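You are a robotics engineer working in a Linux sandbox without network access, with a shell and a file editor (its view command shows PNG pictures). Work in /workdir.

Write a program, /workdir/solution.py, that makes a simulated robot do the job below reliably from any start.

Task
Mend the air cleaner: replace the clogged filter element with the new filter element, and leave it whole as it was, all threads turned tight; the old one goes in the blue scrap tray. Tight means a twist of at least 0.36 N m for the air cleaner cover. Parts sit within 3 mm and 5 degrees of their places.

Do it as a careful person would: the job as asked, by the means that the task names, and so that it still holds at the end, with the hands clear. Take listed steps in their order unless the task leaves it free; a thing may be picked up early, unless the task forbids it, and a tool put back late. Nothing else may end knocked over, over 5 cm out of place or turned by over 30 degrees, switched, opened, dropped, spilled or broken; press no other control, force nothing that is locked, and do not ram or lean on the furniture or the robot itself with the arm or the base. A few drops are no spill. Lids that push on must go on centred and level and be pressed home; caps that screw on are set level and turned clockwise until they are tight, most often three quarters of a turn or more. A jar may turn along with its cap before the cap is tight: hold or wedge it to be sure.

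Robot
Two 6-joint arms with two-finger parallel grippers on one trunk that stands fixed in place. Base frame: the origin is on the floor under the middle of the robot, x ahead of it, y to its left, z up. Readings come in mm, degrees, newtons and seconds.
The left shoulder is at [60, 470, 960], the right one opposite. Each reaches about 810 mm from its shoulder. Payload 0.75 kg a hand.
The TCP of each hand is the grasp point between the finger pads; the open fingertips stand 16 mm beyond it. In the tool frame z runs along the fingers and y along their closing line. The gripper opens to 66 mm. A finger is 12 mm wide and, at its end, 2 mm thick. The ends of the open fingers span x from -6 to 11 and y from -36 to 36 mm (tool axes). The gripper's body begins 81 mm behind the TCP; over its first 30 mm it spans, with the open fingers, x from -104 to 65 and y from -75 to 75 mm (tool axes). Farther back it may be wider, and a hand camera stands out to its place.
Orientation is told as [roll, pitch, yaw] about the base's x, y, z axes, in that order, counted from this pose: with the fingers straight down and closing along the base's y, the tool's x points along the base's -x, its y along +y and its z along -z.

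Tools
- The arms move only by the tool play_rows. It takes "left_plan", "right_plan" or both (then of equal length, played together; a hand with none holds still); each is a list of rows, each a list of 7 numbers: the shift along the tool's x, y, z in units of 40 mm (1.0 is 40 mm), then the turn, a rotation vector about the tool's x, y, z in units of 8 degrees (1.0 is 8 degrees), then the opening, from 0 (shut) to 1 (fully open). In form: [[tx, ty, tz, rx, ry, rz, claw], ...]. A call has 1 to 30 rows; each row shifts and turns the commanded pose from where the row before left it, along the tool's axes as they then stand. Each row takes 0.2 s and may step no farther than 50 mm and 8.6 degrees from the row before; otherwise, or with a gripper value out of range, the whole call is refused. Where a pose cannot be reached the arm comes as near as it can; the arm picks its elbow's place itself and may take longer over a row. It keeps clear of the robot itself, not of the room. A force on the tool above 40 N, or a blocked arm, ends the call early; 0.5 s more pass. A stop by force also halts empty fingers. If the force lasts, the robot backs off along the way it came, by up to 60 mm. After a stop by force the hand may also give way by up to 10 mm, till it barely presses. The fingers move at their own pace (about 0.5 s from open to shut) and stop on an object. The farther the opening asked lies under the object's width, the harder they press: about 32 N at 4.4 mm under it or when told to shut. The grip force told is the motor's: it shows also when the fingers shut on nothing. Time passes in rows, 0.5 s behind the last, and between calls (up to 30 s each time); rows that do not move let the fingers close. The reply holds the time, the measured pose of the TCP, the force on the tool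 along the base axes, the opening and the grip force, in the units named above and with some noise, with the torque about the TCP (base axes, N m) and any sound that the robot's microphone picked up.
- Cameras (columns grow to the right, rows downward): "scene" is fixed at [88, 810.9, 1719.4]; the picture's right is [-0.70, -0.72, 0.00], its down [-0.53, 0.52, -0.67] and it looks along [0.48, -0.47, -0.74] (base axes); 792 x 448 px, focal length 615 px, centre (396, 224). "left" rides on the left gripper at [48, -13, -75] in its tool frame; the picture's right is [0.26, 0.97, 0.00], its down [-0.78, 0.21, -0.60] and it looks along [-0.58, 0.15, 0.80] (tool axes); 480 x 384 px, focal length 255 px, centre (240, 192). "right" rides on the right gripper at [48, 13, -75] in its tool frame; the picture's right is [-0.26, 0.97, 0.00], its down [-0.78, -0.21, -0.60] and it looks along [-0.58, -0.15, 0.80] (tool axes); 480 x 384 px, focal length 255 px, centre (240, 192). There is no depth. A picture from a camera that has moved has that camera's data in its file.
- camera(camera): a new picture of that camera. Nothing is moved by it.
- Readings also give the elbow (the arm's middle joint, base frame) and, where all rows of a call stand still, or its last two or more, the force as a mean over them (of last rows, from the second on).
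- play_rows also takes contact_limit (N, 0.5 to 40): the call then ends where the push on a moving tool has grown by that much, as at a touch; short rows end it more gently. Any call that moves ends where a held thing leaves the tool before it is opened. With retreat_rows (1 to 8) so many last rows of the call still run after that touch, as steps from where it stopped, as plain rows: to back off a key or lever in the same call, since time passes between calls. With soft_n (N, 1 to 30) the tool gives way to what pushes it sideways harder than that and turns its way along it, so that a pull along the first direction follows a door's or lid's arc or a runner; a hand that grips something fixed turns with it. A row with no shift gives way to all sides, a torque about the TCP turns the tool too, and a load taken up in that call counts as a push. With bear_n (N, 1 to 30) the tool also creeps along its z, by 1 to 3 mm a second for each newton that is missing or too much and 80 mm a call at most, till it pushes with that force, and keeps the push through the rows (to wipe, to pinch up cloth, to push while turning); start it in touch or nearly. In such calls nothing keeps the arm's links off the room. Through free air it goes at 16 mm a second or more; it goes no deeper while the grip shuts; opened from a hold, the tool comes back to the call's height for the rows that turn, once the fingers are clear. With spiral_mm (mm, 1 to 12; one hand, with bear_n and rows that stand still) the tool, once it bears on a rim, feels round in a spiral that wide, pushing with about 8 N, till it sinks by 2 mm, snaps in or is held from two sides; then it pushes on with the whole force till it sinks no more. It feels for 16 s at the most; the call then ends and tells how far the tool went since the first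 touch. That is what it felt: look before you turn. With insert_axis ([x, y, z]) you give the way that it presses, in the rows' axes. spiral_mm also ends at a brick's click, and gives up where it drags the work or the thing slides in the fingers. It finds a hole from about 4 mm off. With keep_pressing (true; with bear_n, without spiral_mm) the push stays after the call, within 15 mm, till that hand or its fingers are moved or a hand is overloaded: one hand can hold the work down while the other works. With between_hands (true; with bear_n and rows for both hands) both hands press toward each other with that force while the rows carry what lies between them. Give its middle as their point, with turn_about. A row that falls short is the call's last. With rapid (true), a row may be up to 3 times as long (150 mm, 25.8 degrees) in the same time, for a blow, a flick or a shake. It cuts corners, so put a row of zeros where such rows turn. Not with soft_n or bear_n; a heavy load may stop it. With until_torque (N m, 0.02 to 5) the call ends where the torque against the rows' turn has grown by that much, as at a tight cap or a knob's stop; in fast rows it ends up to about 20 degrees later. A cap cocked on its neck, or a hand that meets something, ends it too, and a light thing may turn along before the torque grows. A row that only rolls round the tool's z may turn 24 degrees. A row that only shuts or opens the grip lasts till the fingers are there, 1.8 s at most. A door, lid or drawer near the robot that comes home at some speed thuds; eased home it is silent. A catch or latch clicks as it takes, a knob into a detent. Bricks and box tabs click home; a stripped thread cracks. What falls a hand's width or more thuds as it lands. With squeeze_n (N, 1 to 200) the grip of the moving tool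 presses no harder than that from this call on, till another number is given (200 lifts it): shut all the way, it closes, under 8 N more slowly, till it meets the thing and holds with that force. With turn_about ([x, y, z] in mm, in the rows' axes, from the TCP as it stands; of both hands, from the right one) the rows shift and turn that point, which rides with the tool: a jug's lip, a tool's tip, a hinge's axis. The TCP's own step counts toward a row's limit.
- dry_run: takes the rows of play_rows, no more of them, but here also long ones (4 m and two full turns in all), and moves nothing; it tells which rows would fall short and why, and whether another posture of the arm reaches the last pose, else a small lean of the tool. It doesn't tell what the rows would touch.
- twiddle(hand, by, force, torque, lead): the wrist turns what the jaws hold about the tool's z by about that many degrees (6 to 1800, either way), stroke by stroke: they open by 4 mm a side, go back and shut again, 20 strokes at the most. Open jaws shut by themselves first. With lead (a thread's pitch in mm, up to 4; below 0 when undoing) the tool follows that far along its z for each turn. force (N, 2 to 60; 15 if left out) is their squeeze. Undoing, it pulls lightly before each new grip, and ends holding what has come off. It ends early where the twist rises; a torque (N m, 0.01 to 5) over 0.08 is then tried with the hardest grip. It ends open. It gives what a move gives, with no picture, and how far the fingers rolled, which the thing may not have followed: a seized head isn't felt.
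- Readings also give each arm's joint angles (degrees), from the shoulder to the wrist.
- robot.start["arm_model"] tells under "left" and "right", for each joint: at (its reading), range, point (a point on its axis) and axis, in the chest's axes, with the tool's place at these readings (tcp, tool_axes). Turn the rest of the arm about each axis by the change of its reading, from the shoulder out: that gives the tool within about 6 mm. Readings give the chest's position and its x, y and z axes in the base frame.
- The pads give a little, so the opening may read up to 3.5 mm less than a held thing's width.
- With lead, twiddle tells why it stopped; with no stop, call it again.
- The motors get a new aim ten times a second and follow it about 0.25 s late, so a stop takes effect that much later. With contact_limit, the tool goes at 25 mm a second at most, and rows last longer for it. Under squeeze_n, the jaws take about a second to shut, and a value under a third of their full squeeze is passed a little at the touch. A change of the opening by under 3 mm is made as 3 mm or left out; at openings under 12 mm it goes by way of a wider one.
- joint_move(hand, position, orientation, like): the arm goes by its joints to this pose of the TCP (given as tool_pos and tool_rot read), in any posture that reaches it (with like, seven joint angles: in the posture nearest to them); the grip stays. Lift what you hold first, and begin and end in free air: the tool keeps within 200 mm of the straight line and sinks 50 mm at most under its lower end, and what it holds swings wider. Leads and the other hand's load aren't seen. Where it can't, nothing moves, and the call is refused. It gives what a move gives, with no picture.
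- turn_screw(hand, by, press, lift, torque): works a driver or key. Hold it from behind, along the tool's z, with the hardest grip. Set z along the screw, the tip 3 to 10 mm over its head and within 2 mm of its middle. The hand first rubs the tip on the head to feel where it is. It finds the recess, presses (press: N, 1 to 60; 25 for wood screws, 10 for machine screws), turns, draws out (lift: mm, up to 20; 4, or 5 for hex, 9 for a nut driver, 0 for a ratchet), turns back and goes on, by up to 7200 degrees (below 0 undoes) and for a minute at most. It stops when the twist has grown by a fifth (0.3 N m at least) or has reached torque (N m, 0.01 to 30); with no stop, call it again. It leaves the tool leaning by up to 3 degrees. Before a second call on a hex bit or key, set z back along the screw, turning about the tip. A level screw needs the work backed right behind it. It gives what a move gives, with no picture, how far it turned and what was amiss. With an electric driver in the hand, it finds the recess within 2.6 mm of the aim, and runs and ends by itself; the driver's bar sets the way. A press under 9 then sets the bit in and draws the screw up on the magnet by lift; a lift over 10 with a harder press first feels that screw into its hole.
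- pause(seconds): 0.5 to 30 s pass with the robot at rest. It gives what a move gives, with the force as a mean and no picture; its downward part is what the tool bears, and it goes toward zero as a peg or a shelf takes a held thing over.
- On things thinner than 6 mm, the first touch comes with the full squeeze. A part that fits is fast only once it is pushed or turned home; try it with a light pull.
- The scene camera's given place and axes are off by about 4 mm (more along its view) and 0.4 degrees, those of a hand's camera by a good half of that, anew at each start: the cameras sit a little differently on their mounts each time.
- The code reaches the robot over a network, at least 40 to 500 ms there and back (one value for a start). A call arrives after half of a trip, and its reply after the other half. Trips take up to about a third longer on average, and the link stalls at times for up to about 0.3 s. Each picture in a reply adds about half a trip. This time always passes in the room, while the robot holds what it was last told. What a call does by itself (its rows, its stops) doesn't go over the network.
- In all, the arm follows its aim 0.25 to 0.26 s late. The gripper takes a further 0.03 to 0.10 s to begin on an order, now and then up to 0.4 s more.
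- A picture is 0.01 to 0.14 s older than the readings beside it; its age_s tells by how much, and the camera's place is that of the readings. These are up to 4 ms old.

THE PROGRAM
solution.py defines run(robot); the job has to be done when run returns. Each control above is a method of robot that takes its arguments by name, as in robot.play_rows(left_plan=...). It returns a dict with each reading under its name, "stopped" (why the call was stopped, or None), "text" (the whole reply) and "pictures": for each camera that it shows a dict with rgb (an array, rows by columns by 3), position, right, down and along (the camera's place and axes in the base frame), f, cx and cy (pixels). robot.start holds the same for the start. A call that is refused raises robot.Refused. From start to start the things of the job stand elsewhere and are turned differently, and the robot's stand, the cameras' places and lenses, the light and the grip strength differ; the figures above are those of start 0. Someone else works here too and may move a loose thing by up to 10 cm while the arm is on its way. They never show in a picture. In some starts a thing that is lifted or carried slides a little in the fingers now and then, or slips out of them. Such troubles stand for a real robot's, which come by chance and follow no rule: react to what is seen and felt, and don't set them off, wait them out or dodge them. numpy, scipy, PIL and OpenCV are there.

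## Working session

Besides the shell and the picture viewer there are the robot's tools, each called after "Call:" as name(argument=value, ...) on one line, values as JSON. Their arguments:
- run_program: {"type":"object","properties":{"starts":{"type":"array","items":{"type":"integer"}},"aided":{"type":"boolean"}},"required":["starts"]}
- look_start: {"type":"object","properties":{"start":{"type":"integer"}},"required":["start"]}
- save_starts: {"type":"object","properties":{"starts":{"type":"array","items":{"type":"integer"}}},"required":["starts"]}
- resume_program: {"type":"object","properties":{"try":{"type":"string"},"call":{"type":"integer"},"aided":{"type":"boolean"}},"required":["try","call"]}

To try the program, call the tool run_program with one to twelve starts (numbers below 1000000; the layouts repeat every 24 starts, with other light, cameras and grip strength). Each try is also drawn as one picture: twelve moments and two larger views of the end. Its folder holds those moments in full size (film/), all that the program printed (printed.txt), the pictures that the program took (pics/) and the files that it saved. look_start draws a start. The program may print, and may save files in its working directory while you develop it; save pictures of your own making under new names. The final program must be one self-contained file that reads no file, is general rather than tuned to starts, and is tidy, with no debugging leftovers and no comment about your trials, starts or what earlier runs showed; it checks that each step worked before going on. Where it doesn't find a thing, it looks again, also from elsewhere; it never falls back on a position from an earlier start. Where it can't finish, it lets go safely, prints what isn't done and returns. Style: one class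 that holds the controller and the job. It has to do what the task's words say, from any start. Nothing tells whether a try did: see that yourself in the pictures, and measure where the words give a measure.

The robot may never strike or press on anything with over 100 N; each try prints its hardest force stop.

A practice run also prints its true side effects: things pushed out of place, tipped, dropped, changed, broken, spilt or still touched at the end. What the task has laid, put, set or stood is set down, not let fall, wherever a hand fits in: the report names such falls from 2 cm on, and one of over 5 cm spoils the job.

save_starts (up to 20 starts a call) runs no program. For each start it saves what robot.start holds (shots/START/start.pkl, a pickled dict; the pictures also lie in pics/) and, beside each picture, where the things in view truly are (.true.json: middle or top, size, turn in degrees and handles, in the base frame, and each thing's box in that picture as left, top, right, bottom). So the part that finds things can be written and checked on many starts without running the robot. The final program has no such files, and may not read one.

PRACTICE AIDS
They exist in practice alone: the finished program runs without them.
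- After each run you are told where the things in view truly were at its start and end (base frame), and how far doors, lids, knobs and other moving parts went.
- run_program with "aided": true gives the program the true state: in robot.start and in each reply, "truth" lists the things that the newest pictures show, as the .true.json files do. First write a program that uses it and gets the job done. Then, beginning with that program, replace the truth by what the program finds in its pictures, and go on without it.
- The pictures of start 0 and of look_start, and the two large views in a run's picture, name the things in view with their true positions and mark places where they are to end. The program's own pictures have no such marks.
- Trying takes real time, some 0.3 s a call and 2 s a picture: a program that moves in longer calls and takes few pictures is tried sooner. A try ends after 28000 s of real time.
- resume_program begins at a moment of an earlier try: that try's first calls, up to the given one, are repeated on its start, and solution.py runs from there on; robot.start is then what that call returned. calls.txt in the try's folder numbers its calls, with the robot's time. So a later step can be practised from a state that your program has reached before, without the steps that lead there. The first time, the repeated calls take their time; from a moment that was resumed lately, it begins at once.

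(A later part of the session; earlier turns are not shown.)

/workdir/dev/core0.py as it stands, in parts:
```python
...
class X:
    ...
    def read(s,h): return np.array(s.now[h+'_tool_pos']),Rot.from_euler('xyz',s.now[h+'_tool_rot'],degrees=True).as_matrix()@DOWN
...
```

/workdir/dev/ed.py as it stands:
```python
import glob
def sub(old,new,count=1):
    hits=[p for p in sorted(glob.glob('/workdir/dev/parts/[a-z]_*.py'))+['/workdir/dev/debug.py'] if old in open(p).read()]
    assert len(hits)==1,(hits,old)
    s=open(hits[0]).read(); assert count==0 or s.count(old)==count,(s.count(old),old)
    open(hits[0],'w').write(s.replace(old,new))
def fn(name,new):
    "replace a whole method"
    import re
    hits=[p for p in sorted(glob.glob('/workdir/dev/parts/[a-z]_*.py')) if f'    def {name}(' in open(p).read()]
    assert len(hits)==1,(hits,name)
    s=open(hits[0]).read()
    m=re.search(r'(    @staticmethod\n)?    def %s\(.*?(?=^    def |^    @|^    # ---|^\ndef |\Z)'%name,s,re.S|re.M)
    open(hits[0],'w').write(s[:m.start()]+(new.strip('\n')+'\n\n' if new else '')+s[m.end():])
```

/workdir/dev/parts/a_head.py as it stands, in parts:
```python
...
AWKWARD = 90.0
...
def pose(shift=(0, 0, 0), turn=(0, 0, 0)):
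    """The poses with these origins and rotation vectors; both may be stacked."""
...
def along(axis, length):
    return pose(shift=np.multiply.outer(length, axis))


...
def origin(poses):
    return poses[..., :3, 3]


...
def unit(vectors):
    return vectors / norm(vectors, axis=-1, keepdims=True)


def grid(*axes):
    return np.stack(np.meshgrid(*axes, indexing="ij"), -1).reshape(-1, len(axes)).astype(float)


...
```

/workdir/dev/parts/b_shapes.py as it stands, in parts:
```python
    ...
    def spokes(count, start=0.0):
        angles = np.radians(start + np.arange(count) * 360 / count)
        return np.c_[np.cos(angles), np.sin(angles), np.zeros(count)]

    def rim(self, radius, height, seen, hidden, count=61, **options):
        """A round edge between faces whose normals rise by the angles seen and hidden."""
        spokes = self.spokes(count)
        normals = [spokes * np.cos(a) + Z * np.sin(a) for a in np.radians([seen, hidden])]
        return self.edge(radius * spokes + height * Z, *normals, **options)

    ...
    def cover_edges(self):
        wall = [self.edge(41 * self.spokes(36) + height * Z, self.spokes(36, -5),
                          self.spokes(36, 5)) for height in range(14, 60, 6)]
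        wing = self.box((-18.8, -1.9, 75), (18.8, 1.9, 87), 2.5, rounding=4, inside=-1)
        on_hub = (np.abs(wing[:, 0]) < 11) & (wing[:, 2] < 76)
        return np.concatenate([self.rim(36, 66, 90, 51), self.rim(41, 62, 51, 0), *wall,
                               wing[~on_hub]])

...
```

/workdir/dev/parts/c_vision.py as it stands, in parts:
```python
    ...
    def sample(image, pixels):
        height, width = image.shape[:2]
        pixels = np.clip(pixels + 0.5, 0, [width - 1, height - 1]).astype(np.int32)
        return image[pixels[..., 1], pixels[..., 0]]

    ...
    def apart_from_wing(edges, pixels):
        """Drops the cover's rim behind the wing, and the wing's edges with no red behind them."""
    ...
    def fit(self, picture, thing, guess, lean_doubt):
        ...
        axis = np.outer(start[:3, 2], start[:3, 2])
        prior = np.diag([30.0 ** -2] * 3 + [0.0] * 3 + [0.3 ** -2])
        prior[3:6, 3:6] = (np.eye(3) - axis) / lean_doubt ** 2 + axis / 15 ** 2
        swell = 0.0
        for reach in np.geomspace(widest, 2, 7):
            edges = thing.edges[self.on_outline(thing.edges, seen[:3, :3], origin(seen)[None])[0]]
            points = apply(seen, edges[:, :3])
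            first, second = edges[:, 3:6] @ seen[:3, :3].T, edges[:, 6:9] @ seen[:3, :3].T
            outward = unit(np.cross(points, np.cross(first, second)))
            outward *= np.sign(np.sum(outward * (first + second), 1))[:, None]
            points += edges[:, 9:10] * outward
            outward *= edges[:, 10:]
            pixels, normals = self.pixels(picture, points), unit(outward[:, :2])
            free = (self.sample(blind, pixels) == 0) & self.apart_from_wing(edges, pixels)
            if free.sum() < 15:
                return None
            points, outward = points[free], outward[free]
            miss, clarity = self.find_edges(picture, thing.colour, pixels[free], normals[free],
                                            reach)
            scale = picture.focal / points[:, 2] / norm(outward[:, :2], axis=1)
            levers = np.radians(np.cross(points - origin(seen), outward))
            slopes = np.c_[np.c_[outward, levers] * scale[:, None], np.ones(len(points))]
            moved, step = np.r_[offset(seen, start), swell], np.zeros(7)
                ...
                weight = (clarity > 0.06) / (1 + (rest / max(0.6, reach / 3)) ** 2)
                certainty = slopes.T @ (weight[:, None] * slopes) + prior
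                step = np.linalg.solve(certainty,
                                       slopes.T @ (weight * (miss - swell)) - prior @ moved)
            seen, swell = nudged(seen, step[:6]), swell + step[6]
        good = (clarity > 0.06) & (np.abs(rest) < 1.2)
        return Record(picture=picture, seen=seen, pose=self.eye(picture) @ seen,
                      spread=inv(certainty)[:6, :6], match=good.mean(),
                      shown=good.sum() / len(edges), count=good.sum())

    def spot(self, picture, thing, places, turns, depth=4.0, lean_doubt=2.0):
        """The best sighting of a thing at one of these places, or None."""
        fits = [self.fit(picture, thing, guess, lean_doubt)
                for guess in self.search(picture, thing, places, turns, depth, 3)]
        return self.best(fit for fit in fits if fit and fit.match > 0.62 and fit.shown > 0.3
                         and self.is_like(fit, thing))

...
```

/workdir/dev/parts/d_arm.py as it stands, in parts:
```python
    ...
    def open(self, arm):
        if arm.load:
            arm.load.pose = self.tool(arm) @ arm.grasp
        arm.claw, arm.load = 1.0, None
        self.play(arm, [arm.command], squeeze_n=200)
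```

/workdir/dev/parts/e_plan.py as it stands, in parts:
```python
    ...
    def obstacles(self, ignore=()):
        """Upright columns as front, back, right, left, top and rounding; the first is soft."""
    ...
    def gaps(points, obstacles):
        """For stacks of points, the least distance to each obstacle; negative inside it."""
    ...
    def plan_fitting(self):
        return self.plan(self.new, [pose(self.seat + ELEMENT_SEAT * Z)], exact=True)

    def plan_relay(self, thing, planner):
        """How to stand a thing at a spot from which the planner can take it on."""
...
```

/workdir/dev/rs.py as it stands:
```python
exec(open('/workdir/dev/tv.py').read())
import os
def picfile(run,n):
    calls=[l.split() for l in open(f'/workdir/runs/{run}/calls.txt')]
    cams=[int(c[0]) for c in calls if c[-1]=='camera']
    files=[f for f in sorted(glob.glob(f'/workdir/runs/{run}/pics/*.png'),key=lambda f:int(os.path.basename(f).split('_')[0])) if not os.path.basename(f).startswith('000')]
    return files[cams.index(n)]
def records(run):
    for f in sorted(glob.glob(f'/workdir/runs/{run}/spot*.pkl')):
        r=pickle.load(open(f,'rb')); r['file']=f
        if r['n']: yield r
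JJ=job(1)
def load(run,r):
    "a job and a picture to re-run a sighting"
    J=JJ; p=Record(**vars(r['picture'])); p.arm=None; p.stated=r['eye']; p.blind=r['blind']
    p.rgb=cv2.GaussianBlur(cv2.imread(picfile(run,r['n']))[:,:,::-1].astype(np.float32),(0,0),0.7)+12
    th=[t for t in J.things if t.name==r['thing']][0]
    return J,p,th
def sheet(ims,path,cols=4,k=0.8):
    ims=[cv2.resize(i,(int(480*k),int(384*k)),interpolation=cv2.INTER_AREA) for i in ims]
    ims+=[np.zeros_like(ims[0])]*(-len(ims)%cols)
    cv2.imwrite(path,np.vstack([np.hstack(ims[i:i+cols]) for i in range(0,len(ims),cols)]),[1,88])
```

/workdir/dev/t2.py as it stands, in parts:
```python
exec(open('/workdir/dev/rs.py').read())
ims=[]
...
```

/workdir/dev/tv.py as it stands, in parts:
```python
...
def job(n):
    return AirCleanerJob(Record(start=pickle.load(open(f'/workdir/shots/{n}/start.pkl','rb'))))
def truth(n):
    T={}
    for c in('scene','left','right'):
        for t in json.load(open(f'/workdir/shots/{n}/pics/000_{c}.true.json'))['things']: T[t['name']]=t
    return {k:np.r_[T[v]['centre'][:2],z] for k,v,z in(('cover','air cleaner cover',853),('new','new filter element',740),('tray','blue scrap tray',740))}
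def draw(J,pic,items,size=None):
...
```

View /workdir/dev/a.jpg

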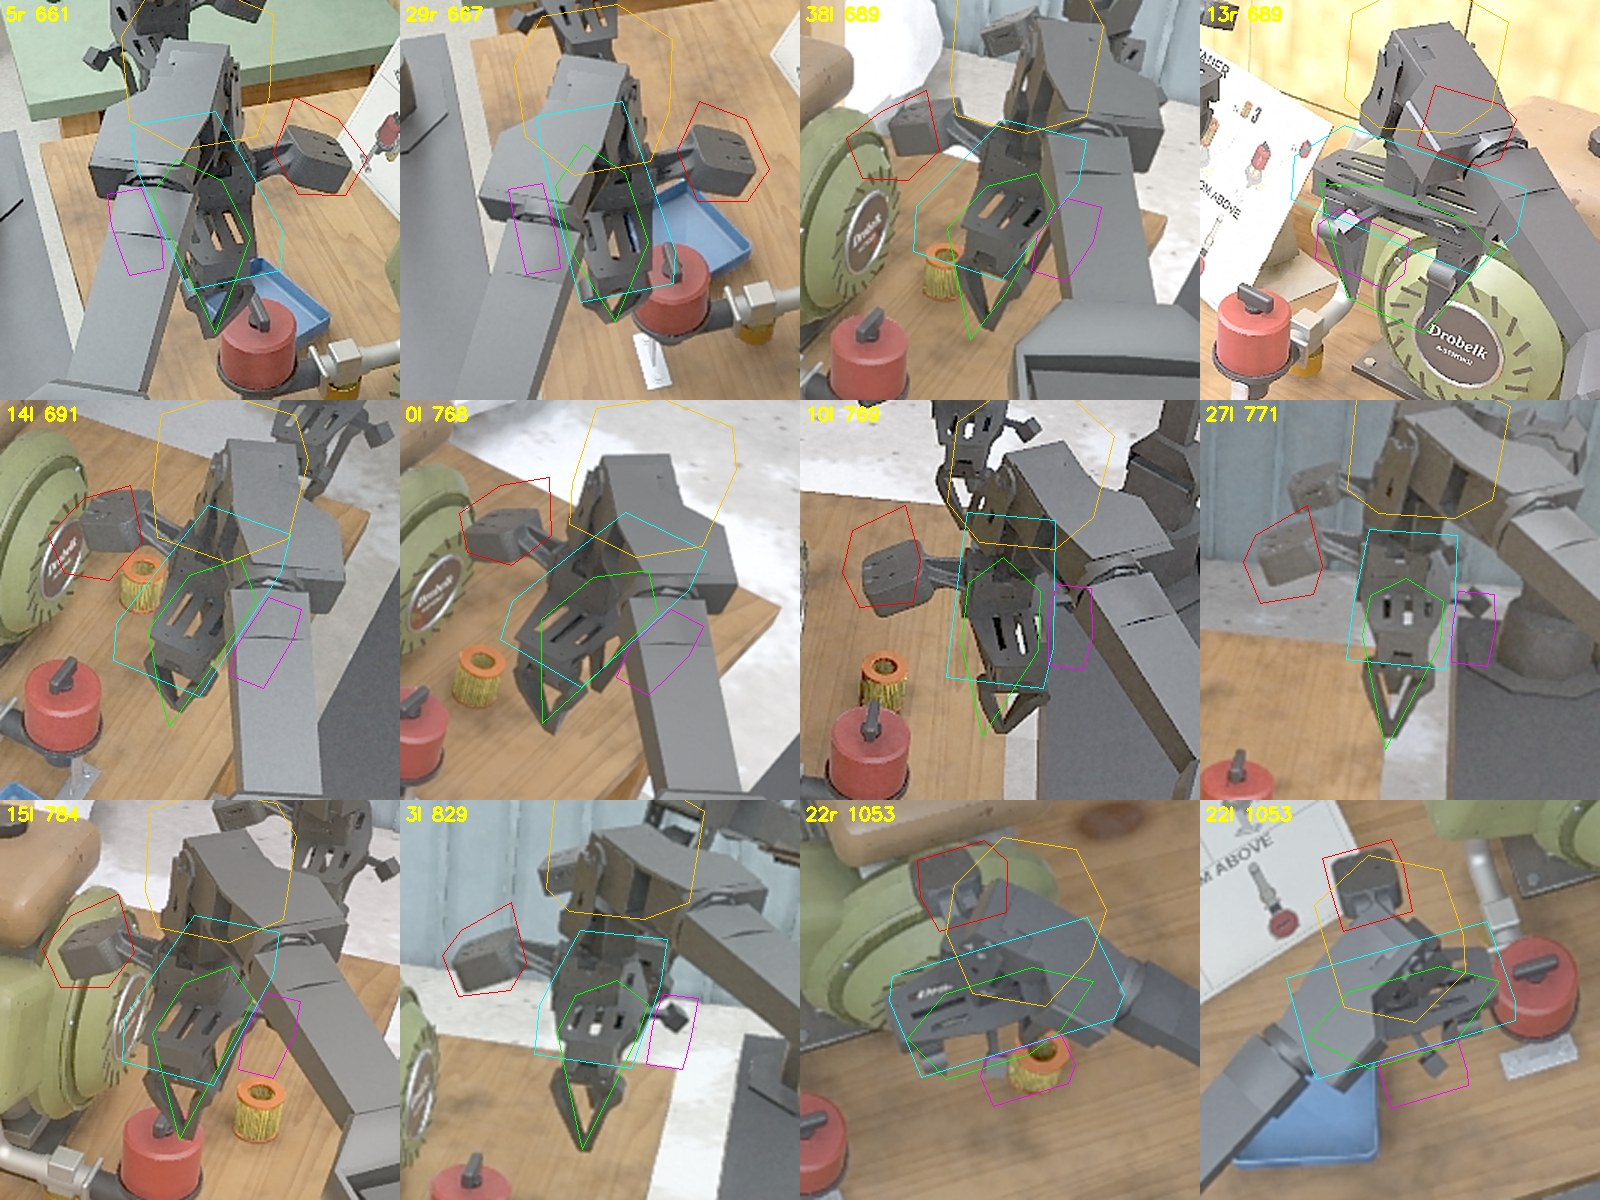

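```bash
cd /workdir/dev; python - <<'E'
from ed import *
fn('hand_points','''
    def hand_points(self):
        """Points on the fingers, their rail, the camera, the bracket opposite and the wrist."""
        fingers = [np.linspace([2, 36 * side, 16], [x, y * side, -78], 6)
                   for side in (-1, 1) for x, y in ((30, 36), (-26, 36), (0, 75))]
        body = [grid(x, [-y, y], z) for x, y, z in (
            ([-26, 26], 77, [-76, -110]), ([-35, 35], 20, [-85, -125]), ([45, 66], 25, [-70, -95]),
            ([-104], 26, [-92]), ([-118], 26, [-120]), ([-68], 26, [-102, -140]))]
        wrist = [50 * self.spokes(6) - Z * depth for depth in (170, 230)]
        return np.concatenate(fingers + body + wrist)
''')
E
cat > tm.py <<'E'
exec(open('/workdir/dev/tv.py').read())
for n in map(int,sys.argv[1:]):
    J=job(n); T=truth(n); J.seat=T['cover']; J.tray.pose=pose(T['tray']); J.old.pose=J.tray.pose
    J.pictures=J.pictures
    print(n,J.seat,'new',T['new']-J.seat,'tray',T['tray']-J.seat)
    ys=np.arange(180,-421,-30)
    print('     '+''.join('%5d'%y for y in ys))
    for x in range(150,-151,-30):
        row=''
        for y in ys:
            p=J.seat+[x,y,-113]
            O=J.obstacles([J.new]); O=O[1:]; O=O[O[:,4]>J.bench+1]
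            if J.gaps(p[None,None]+Z*10,O).min()<29 or p[0]<235: row+='    #'; continue
            J.new.pose=pose(p); q=J.plan_fitting(); s='%s%.0f'%(q.arm.name[0],q.cost)
            if q.cost>AWKWARD:
                q=J.plan_relay(J.new,J.plan_fitting); s='*%.0f'%q.cost if q.cost<AWKWARD else 'XX'
            row+='%5s'%s
        print('%4d '%x+row,flush=True)
E
(timeout 570 python tm.py 2 22 > /tmp/a.txt & timeout 570 python tm.py 0 1 > /tmp/b.txt; wait); cat /tmp/a.txt /tmp/b.txt
```

```text
2 [ 370. -160.  853.] new [ 141.   77. -113.] tray [ -27.  254. -113.]
       180  150  120   90   60   30    0  -30  -60  -90 -120 -150 -180 -210 -240 -270 -300 -330 -360 -390 -420
 150   r16  r16  r21  l31    #    #    #    #    #    #    #    #    #    #    #    #    #    #    #  r15  r13
 120   r12  r13  r15  r24  l55    #    #    #    #    #    #    #    #    #    #    #    #    #    #  r15  r11
  90   r13  r11  r14  l22  r33    #    #    #    #    #    #    #    #    #    #    #    #  r25  r16  r12   r9
  60     #  r11  r12  r13  r28    #    #    #   XX   XX  r36  r18  r18  r18  r20  r20  r17  r16  r13   r9   r8
  30     #    #  r12  r15    #    #    #    #    #  r23  r19  r14  r13  r13  r13  r13  r13  r11   r9   r8   r8
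   0     #    #  r12  r13    #    #    #    #    #  r14  r11   r9   r9   r9   r9   r9   r9   r8   r8   r8   r8
 -30     #    #  r11  r12    #    #    #    #    #  r13  r10   r9   r8   r8   r8   r9   r8   r8   r8   r8   r8
 -60     #    #  r10  r12  r15    #    #    #  r15  r12   r9   r8   r8   r8   r8   r8   r8   r8   r8   r8   r8
 -90     #   r9   r9  r12  r14  r19  r21  r17  r13  r11   r9   r9   r9   r9   r9   r8   r8   r8   r8   r9   r9
-120     #  r10   r9   r9  r11  r14  r14  r14  r11   r9   r9  r10  r10  r10  r10  r10  r10  r10  r10  r10  r10
-150     #    #    #    #    #    #    #    #    #    #    #    #    #    #    #    #    #    #    #    #    #
22 [370. -60. 853.] new [  60. -290. -113.] tray [  -5.  251. -113.]
       180  150  120   90   60   30    0  -30  -60  -90 -120 -150 -180 -210 -240 -270 -300 -330 -360 -390 -420
 150   l17  l17  l20  l31    #    #    #    #    #    #    #    #    #    #    #    #    #    #    #  r14  r13
 120   l13  l12  l12  l20  l50    #    #    #    #    #    #    #    #    #    #    #    #    #    #  r14  r12
  90     #  l10  l10  l12  l20    #    #    #    #    #    #    #    #    #    #    #    #  r30  r16  r11   r9
  60     #    #  l11  l11  l26    #    #    #   XX   XX  r31  r18  r17  r17  r18  r19  r19  r16  r13   r9   r8
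  30     #    #  l11  l12    #    #    #    #    #  r22  r17  r14  r14  r14  r14  r14  r13  r10   r9   r8   r8
   0     #    #  l12  l12    #    #    #    #    #  r14  r10   r9   r9   r9   r9   r9   r9   r9   r9   r8   r8
 -30     #    #  l12  l11    #    #    #    #    #  r12  r10   r9   r8   r8   r8   r8   r9   r9   r8   r8   r8
 -60     #    #  r12  l10  l13    #    #    #  r16  r12  r10   r8   r8   r8   r8   r8   r8   r8   r8   r8   r8
 -90     #  r11  r10  r12  r14  r19  r21  r17  r13  r11   r9   r9   r8   r9   r9   r9   r9   r9   r9   r8   r8
-120   l13  l12   r9   r9  r11  r14  r14  r14  r11   r9   r9   r9  r10  r10  r10  r10  r10  r11  r11  r11  r11
-150     #    #    #    #    #    #    #    #    #    #    #    #    #    #    #    #    #    #    #    #    #
0 [470. 140. 853.] new [  48. -236. -113.] tray [ -27.  173. -113.]
       180  150  120   90   60   30    0  -30  -60  -90 -120 -150 -180 -210 -240 -270 -300 -330 -360 -390 -420
 150   l18  l18  l21  l28    #    #    #    #    #    #    #    #    #    #    #    #    #    #    #  *12  *10
 120   l12  l12  l14  l19  l52    #    #    #    #    #    #    #    #    #    #    #    #    #    #  *12   *9
  90     #    #  l13  l13  l21    #    #    #    #    #    #    #    #    #    #    #    #  *17  *12  *10   *8
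  60     #    #    #    #  l27    #    #    #   XX  *21  *15  l26  l20  l21  *13  *13  *12  *12  *10   *9   *8
  30     #    #    #    #    #    #    #    #    #  *14  l25  l14  l11  l15  l17  *10  *10   *9   *9   *8   *8
   0     #    #    #    #    #    #    #    #    #  l21  l15  l12  l11  l11  l15   *9   *9   *8   *8   *8   *8
 -30     #    #    #    #    #    #    #    #    #  l14  l12  l11  l10  l10  l11  l15   *8   *8   *8   *8   *8
 -60     #    #    #    #    #    #    #    #  l13  l12  l10   l9  l10  l10  l10  l15   *8   *8   *8   *8   *8
 -90     #    #    #    #  l15  l13  l13  l13  l12  l10   l9   l9   l9  l10  l10  l11  l15   *8   *8   *8   *8
-120     #    #    #  l10  l10   l9   l9   l9  l10   l9   l8   l8   l9  l10  l10  l10  l14  l16   *8   *8   *8
-150    l9   l9   l9   l9   l9   l9   l8   l9   l8   l8   l8   l8   l9   l9  l10  l10  l11  l16   *8   *8   *8
1 [370.  40. 853.] new [ -82. -220. -113.] tray [  84.  270. -113.]
       180  150  120   90   60   30    0  -30  -60  -90 -120 -150 -180 -210 -240 -270 -300 -330 -360 -390 -420
 150     #  l18  l19  l35    #    #    #    #    #    #    #    #    #    #    #    #    #    #    #  r15  r12
 120     #  l18  l13  l19  l51    #    #    #    #    #    #    #    #    #    #    #    #    #    #  r15  r10
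  90     #    #  l11  l13  l21    #    #    #    #    #    #    #    #    #    #    #    #  r30  r16  r12  r10
  60     #  l10  l11  l11  l27    #    #    #   XX  r44  r23  r17  r16  r16  r16  r17  r17  r16  r13  r11  r10
  30     #   l9  l11  l13    #    #    #    #    #  r19  r14  r14  r13  r13  r14  r14  r13  r13  r12  r10  r10
   0    l9  l10  l10  l14    #    #    #    #    #  r12  r10  r10  r10  r10  r10  r11  r11  r10  r10  r10  r11
 -30    l9   l9  l10  l12    #    #    #    #    #  r11  r10  r10  r10  r10  r10  r10  r10  r10  r11  r11  r12
 -60    l9   l9  l10  l12  l13    #    #    #  r13  r10  r10  r10  r10  r10  r10  r10  r10  r11  r12  r12  r12
 -90    l9   l9  l10  l11  l13  l17  l21  r17  r14  r13  l11  l12  r12  r12  r12  r12  r12  r12  r12  r12  r12
-120   l10  l10  l10  l10  l12  l15  l15  l14  l12  l10  l11  r12  r12  r12  r12  r12  r12  r12  r12  r12  r12
-150     #    #    #    #    #    #    #    #    #    #    #    #    #    #    #    #    #    #    #    #    #
```

```bash
cd /workdir; grep -B1 "^HOLD" runs/015_start22/out.txt | head -5 | cut -c1-200;  grep -B1 "^HOLD" runs/015_start19/out.txt | head -5| cut -c1-200; sed -n 92,112p runs/015_start22/out.txt | cut -c1-220; cat > dev/t3.py <<'E'
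exec(open('/workdir/dev/rs.py').read())
ims=[]
for a in sys.argv[1:]:
    run,ns=a.split(':'); R=list(records(run))
    for n in map(int,ns.split(',')):
        rs=[r for r in R if r['n']==n]; good=[r for r in rs if r['seen'] is not None]
        if not rs:
            im=cv2.imread(picfile(run,n))
        else:
            r=(good or rs)[0]; J,p,th=load(run,r)
            im=draw(J,p,[(th,r['seen'])] if good else [])
        cv2.putText(im,f"{run[4:]} {n}",(5,20),0,.7,(0,255,255),2); ims.append(im)
sheet(ims,'/workdir/dev/a.jpg',min(3,len(ims)) if len(ims)!=4 else 2,1.0)
E
```

```text
SEE 101 cover [ -34.  -168.5  -51. ] top [ -36.8 -172.8   14.8] tilt [-2.5 -3.8] yaw 72 m 0.91 s 0.47 n 48 y 0.00 sd [0.3 0.4 0.6 0.4 0.4 0.6]
HOLD True [ 1.3 -0.6 97.7] change [-5.  -0.9  6.   0.9 -3.7  0.1]
--
SEE 107 cover [ -43.4 -172.   -90.2] top [ -38.  -175.4  -24.5] tilt [ 4.7 -3. ] yaw 63 m 0.85 s 0.42 n 44 y 0.00 sd [0.5 0.5 0.6 0.4 0.4 1.3]
HOLD True [ 1.6  3.3 94.4] change [-1.5  5.2 -3.3 -6.  -1.2  8.8]
SEE 95 cover [ -68.  -336.2  -51. ] top [ -71.1 -340.7   14.8] tilt [-2.7 -3.9] yaw 7 m 0.88 s 0.44 n 44 y 0.00 sd [0.5 0.5 0.6 0.4 0.4 1.4]
HOLD True [ 2.1  2.3 95.9] change [-2.5  2.6  4.3 -3.  -2.7  5.2]
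--
SEE 101 cover [ -72.2 -339.7  -93.8] top [ -73.  -341.6  -27.8] tilt [-0.7 -1.6] yaw 9 m 0.82 s 0.42 n 42 y 0.00 sd [0.5 0.5 0.6 0.5 0.5 1.2]
HOLD True [ 2.5  3.3 94.9] change [-1.3  1.1 -1.  -1.4 -1.1  2.7]
  78 r shut/grip_wing/unscrew/take_cover_of t141 [-0.6  0.3 95.3] err [-0.6  0.3  0.2 -0.1  0.2  0.1] trim [-1.7  2.1  6.7] j7 88 F [-1.7, -1.9, 0.0] Tz -0.01 w 11.1 26.3
  79 r roll/unscrew/take_cover_off t144 [ 1.1 -1.3 95.7] err [ 1.1 -1.3  0.7 -0.3  0.1 -1.1] trim [-1.7  2.1  6.7] j7 -91 F [-1.8, -2.9, -0.6] Tz -0.07 w 11.1 26.0
  80 r comes_free/unscrew/take_cover_off t145 [ 1.  -1.3 95.9] err [ 1.  -1.3 -5.1 -0.3  0.1 -0.2] trim [-2.5  3.   6.7] j7 -92 F [0.1, -2.0, -5.1] Tz -0.1 w 11.1 25.7
  81 r comes_free/unscrew/take_cover_off t146 [ 0.8 -1.4 96.1] err [ 0.8 -1.4 -9.  -0.4  0.3 -0.2] trim [-3.2  3.8  6.7] j7 -92 F [-6.6, -10.3, -15.7] Tz -0.09 w 11.4 25.8
  82 r comes_free/unscrew/take_cover_off t147 [ 1.3 -0.9 95.8] err [ 1.3 -0.9  0.7 -0.2 -0.  -0.2] trim [-3.7  4.8  6.7] j7 -92 F [7.7, 6.0, 5.3] Tz -0.04 w 11.1 25.7
  83 r open/unscrew/take_cover_off t148 [-1.3  3.  96. ] err [-1.3  3.   0.9  0.4 -0.2  0.6] trim [-3.7  4.8  6.7] j7 -92 F [1.8, 1.7, -2.1] Tz 0.02 w 66.0 0.1
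  84 r roll/unscrew/take_cover_off t151 [-1.2  3.9 95.3] err [-1.2  3.9  0.2  0.6 -0.3  1.1] trim [-3.7  4.8  6.7] j7 87 F [1.1, 1.9, -1.5] Tz 0.05 w 66.0 0.0
SEE 85 cover [0.  0.2 4.1] top [ 0.5 -0.2 70.1] tilt [ 0.4 -0.4] yaw 145 m 0.97 s 0.77 n 75 y 0.00 sd [0.2 0.2 0.4 0.3 0.3 0.3]
  86 r slide/grip_wing/unscrew/take_cover_o t152 [-2.1  2.3 95.6] err [-2.1  2.3 -0.   0.2  0.   0.6] trim [-2.9  2.1  6.7] j7 88 F [-0.2, 0.5, -3.3] Tz -0.03 w 66.0 0.0
  87 r settle/grip_wing/unscrew/take_cover_ t153 [-1.1  1.1 95.7] err [-1.1  1.1  0.1  0.2  0.1  0.3] trim [-1.4  0.5  6.7] j7 88 F [2.4, 3.8, -1.4] Tz 0.01 w 66.0 0.1
  88 r settle/grip_wing/unscrew/take_cover_ t154 [ 0.1  1.1 95.4] err [ 0.1  1.1 -0.2  0.2 -0.2  0.1] trim [-0.7 -0.3  6.7] j7 88 F [9.1, 11.4, 2.2] Tz 0.02 w 66.0 0.1
  89 r shut/grip_wing/unscrew/take_cover_of t156 [-0.6  0.1 95.3] err [-0.6  0.1 -0.4  0.   0.  -0.1] trim [-0.7 -0.3  6.7] j7 89 F [3.7, 4.9, 0.4] Tz -0.06 w 11.1 25.4
  90 r roll/unscrew/take_cover_off t158 [ 1.3 -1.3 96. ] err [ 1.3 -1.3  0.4  0.1 -0.1 -0.6] trim [-0.7 -0.3  6.7] j7 -91 F [5.5, 6.1, -0.8] Tz 0.02 w 11.1 26.1
  91 r comes_free/unscrew/take_cover_off t160 [ 0.8 -2.  99.5] err [ 0.8 -2.  -2.1 -0.2  0.1 -0.2] trim [-1.5  0.6  6.7] j7 -92 F [-2.8, -3.9, -5.6] Tz 0.01 w 11.1 25.6
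  92 r comes_free/unscrew/take_cover_off t160 [  0.5  -0.7 103.6] err [ 0.5 -0.7 -2.  -0.1  0.  -0.1] trim [-2.1  2.   6.7] j7 -92 F [-3.9, -5.4, -4.2] Tz 0.03 w 11.1 26.1
  93 r lift/take_cover_off t162 [  0.2  -0.2 118.6] err [ 0.2 -0.2  1.  -0.2  0.1 -0. ] trim [-2.4  2.5  8.2] j7 -92 F [-4.8, -5.4, -5.3] Tz -0.01 w 11.1 26.3
  94 r lift/take_cover_off t163 [ -0.1   1.  127.2] err [-0.1  1.  -2.4 -0.1 -0.   0.1] trim [-2.6  2.7  8.2] j7 -92 F [-1.5, -3.2, -5.7] Tz -0.05 w 11.1 25.7
  95 r lift/take_cover_off t164 [ -0.1   1.1 141.8] err [-0.1  1.1  0.2  0.  -0.1  0.1] trim [-2.5  2.   9.9] j7 -92 F [-2.0, -3.3, -5.4] Tz 0.02 w 11.1 25.8
  96 r lift/take_cover_off t165 [ -0.7   0.6 159. ] err [-0.7  0.6  5.4  0.3 -0.2  0.2] trim [-2.4  1.3  9.9] j7 -92 F [-6.3, -8.1, -6.0] Tz -0.05 w 11.1 26.4
  97 r lift/take_cover_off t166 [ -0.7   0.1 165.6] err [-0.7  0.1 -0.   0.3 -0.3  0.2] trim [-1.9  0.8  6.1] j7 -92 F [-5.0, -6.3, -5.7] Tz -0.01 w 11.1 25.6
  98 r lift/take_cover_off t167 [ -1.2  -0.1 184.3] err [-1.2 -0.1  6.7  0.4 -0.3  0.1] trim [-1.4  0.7  6.1] j7 -92 F [-9.3, -12.4, -7.1] Tz -0.02 w 11.1 25.7
```

```bash
cd /workdir; python dev/t3.py 015_start22:101,107 015_start19:95,101 015_start12:282,302
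```

```text
(no output)
```

View /workdir/dev/a.jpg

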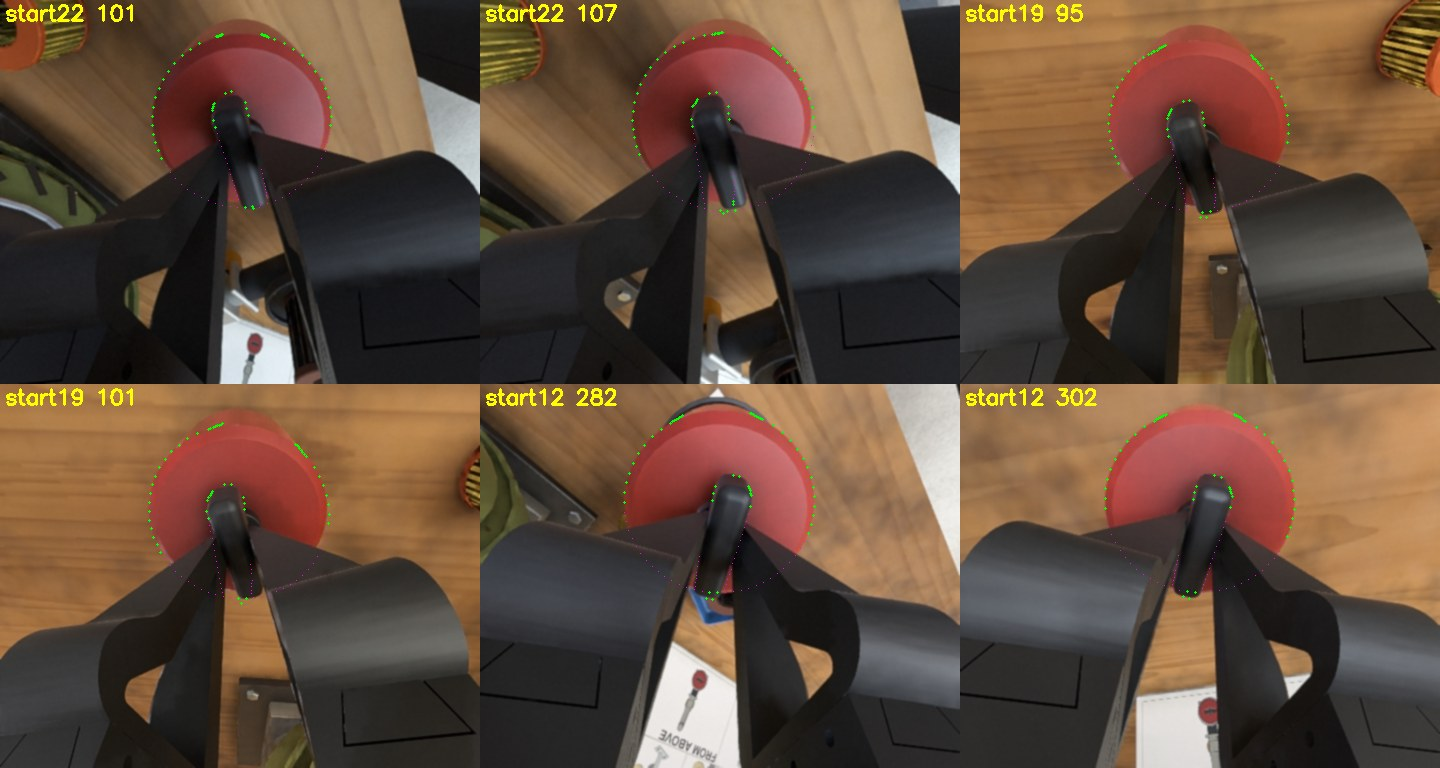

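```bash
cd /workdir/dev; cat > t4.py <<'E'
exec(open('/workdir/dev/rs.py').read())
# re-run recorded sightings of a thing and print old and new results
name=sys.argv[1]; lo,hi=int(sys.argv[2]),int(sys.argv[3])
for run in sys.argv[4:]:
    for r in records(run):
        if not r['thing'].startswith(name) or not lo<=r['n']<=hi: continue
        J,p,th=load(run,r); f=J.spot(p,th,*r['args'],**r['kw'])
        d=lambda s:'none' if s is None else '%s %s'%(origin(r['eye']@s@along(Z,th.height)),np.degrees((r['eye']@s)[:2,2]))
        print(run[4:],r['n'],'hold' if r['kw'].get('lean_doubt')==5 else '',d(r['seen']),'->',d(f and f.seen),f and '%.2f %.2f'%(f.match,f.shown))
E
python - <<'E'
from ed import *
sub('''            outward = unit(np.cross(points, np.cross(first, second)))
            outward *= np.sign(np.sum(outward * (first + second), 1))[:, None]
''','''            across = np.cross(unit(points), unit(np.cross(first, second)))
            outward = unit(across) * np.sign(np.sum(across * (first + second), 1))[:, None]
''')
sub('''            free = (self.sample(blind, pixels) == 0) & self.apart_from_wing(edges, pixels)
''','''            end_on = norm(across, axis=1) < 0.26
            free = (self.sample(blind, pixels) == 0) & ~end_on & self.apart_from_wing(edges, pixels)
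''')
sub("shown=good.sum() / len(edges), count=good.sum())","shown=good.sum() / np.sum(~end_on), count=good.sum())")
sub("self.rim(41, 62, 51, 0)","self.rim(41, 62, 51, -12)")
E
python t4.py cover 0 125 015_start22 015_start19; python t4.py cover 270 400 015_start12
```

```text
start22 3  [369.7 -61.2 921.8] [1.8 1.7] -> [369.6 -61.1 921.9] [1.8 1.7] 1.00 0.87
start22 5  [378.4 -52.4 921.3] [-0.2  0.3] -> [378.4 -52.4 921.2] [-0.2  0.3] 1.00 0.58
start22 7  [376.5 -54.8 918. ] [0.6 0.5] -> [376.5 -54.8 918. ] [0.6 0.6] 0.97 0.74
start22 9  [375.9 -56.3 917.6] [ 0.2 -0.3] -> [375.8 -56.3 917.6] [ 0.2 -0.4] 0.88 0.85
start22 12  [375.6 -55.4 917.9] [ 0.  -0.2] -> [375.7 -55.4 917.9] [-0.1 -0.2] 1.00 1.00
start22 14  [376.1 -55.4 918. ] [0.  0.3] -> [376.  -55.3 918.1] [0.  0.3] 0.98 0.84
start22 17  [360.7 -45.3 927.5] [ 1.6 -5. ] -> [360.5 -45.5 927.8] [ 1.6 -5. ] 0.93 0.79
start22 19  [362.5 -61.4 918.8] [ 0.9 -0.4] -> [362.4 -61.4 918.9] [ 0.7 -0.4] 0.98 0.55
start22 21  [364.5 -64.6 919.9] [-0.9 -1. ] -> [364.5 -64.7 919.9] [-0.9 -1.1] 0.97 0.73
start22 23  [362.5 -65.  916.9] [ 0.7 -0.4] -> [362.5 -64.9 917. ] [ 0.6 -0.5] 0.96 0.96
start22 26  [361.  -64.1 916.9] [ 0.9 -0.8] -> [361.1 -64.1 917. ] [ 0.7 -0.6] 0.99 0.99
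start22 28  [361.7 -64.8 916.6] [ 0.7 -1.3] -> [361.7 -64.8 916.8] [ 0.5 -0.8] 1.00 1.00
start22 30  [362.1 -64.7 917.4] [ 0.2 -0.3] -> [362.1 -64.8 917.4] [ 0.2 -0.6] 0.93 0.93
start22 40  [361.3 -64.8 918.3] [ 0.5 -0.3] -> [361.3 -64.8 918.2] [ 0.2 -0.1] 0.92 0.73
start22 46  [361.5 -64.7 918.4] [ 0.5 -0.4] -> [361.5 -64.7 918.2] [ 0.2 -0.2] 0.95 0.75
start22 52  [361.7 -64.5 919.1] [ 0.4 -0.4] -> [361.7 -64.5 919. ] [ 0.2 -0.1] 0.94 0.74
start22 58  [361.3 -64.5 919.7] [ 0.5 -0.3] -> [361.3 -64.5 919.6] [ 0.1 -0.1] 0.94 0.74
start22 64  [361.1 -64.6 920. ] [ 0.4 -0.4] -> [361.1 -64.6 919.9] [ 0.1 -0.1] 0.96 0.76
start22 73  [361.3 -64.7 920.6] [ 0.4 -0.4] -> [361.3 -64.7 920.4] [ 0.1 -0.1] 0.96 0.76
start22 85  [361.6 -64.6 921.1] [ 0.4 -0.4] -> [361.5 -64.6 921. ] [ 0.2 -0.1] 0.91 0.73
start22 101 hold [ 324.3 -237.2  865.7] [-2.5 -3.8] -> [ 324.5 -237.   865.3] [0.3 0.8] 1.00 0.48
start22 107 hold [ 323.1 -239.8  826.5] [ 4.7 -3. ] -> [ 322.4 -239.3  823. ] [2.9 4.7] 1.00 0.48
start19 3  [426.8 -60.9 915.6] [-2.6 -0.6] -> [426.6 -60.8 915.8] [-2.5 -0.8] 1.00 0.87
start19 5  [413.6 -65.1 914.8] [-0.2  0.2] -> [413.5 -65.1 914.8] [-0.3  0.2] 0.98 0.60
start19 7  [412.3 -68.6 912.2] [0.3 0.4] -> [412.3 -68.5 912.2] [0.3 0.4] 0.91 0.70
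start19 9  [412.6 -69.2 910.2] [ 0.4 -0.8] -> [412.6 -69.2 910.2] [ 0.4 -0.8] 0.91 0.83
start19 12  [411.5 -69.8 911.7] [ 0.2 -0.4] -> [411.6 -69.8 911.6] [-0.1 -0.3] 0.98 0.98
start19 14  [412.1 -68.6 914.9] [-0.5  0.6] -> [412.  -68.5 915. ] [-0.5  0.6] 0.99 0.81
start19 17  [423.  -67.1 913.5] [-0.2  2.6] -> [422.9 -67.2 913.7] [-0.2  2.7] 0.99 0.83
start19 19  [428.1 -64.2 915.6] [0.7 1.9] -> [428.1 -64.2 915.6] [0.6 1.9] 1.00 0.57
start19 21  [426.2 -56.8 916. ] [ 0.4 -0.4] -> [426.2 -56.8 916. ] [ 0.4 -0.4] 0.92 0.75
start19 23  [426.9 -58.1 916.1] [ 0.3 -0.4] -> [427.  -58.1 915.9] [0.1 0. ] 0.96 0.96
start19 26  [426.  -57.2 915.6] [ 0.5 -0.9] -> [426.1 -57.2 915.7] [ 0.2 -0.7] 1.00 1.00
start19 28  [427.2 -58.  915.4] [0.3 0.2] -> [427.3 -57.9 915.3] [0.3 0.2] 1.00 1.00
start19 30  [427.7 -57.6 916.6] [-0.4 -0.5] -> [427.7 -57.7 916.2] [-0.3  0.2] 0.96 0.96
start19 40  [426.9 -58.1 916.3] [ 0.2 -0.5] -> [427.  -58.2 916.2] [ 0.2 -0.3] 0.95 0.76
start19 46  [426.9 -58.  916.7] [ 0.1 -0.4] -> [426.9 -58.1 916.6] [ 0.  -0.1] 0.94 0.75
start19 55  [427.2 -58.  917.3] [ 0.1 -0.4] -> [427.3 -58.1 917.2] [-0.1 -0.2] 0.95 0.76
start19 61  [427.  -57.9 917.4] [ 0.2 -0.4] -> [427.  -57.9 917.3] [ 0.1 -0.2] 0.93 0.74
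start19 67  [427.2 -58.3 918.1] [ 0.1 -0.4] -> [427.2 -58.3 918. ] [ 0.1 -0. ] 0.95 0.74
start19 74  [427.2 -58.2 918.9] [ 0.1 -0.3] -> [427.2 -58.3 918.8] [ 0.1 -0.2] 0.94 0.76
start19 80  [427.  -58.2 919.5] [ 0.2 -0.4] -> [427.  -58.2 919.4] [ 0.1 -0.1] 0.96 0.77
start19 95 hold [ 355.9 -398.5  864.7] [-2.7 -3.9] -> [ 355.9 -397.9  863.1] [ 0.6 -0.3] 0.98 0.51
start19 101 hold [ 353.9 -399.3  822.1] [-0.7 -1.6] -> [ 353.9 -398.7  819.6] [3.2 3.6] 0.98 0.51
start12 273 hold [ 363.5   36.9 1012.6] [-2.  -0.1] -> [ 363.5   36.8 1012.6] [-1.6 -0.4] 1.00 0.45
start12 282 hold [363.9  36.  940.9] [0.1 0.6] -> [364.   35.9 941. ] [ 0.1 -0.2] 1.00 0.45
start12 302 hold [322.6 340.3 860.9] [ 1.1 -1.6] -> [322.5 340.3 860.8] [ 1.  -1.7] 1.00 0.45
start12 309 hold [326.2 340.  823.1] [0.2 0.2] -> [326.2 340.1 823. ] [0.2 0.2] 1.00 0.45
start12 324  [326.9 339.9 800. ] [-0.5  0. ] -> [326.7 340.  800.4] [-0.2  0.1] 0.95 0.95
start12 329  [326.5 339.8 800.8] [-0.1  0.1] -> [326.4 339.8 800.8] [-0.2  0.1] 0.95 0.95
start12 347 hold [363.4  40.8 999.8] [-1.3 -2. ] -> [363.5  40.9 999.7] [-0.1 -1. ] 1.00 0.46
start12 359 hold [365.   36.8 940.3] [ 0.  -0.2] -> [365.1  36.9 940.2] [1.1 0.9] 1.00 0.46
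start12 376  [364.6  36.5 920.1] [-0.2 -0.4] -> [364.6  36.5 920. ] [-0.4 -0.4] 0.95 0.77
start12 384  [364.1  37.  919.4] [ 0.  -0.6] -> [364.2  37.  919.3] [-0.2 -0.5] 0.96 0.77
start12 396  [364.7  36.4 919.1] [-0.1 -0.4] -> [364.8  36.4 919. ] [-0.3 -0.3] 0.96 0.79
```

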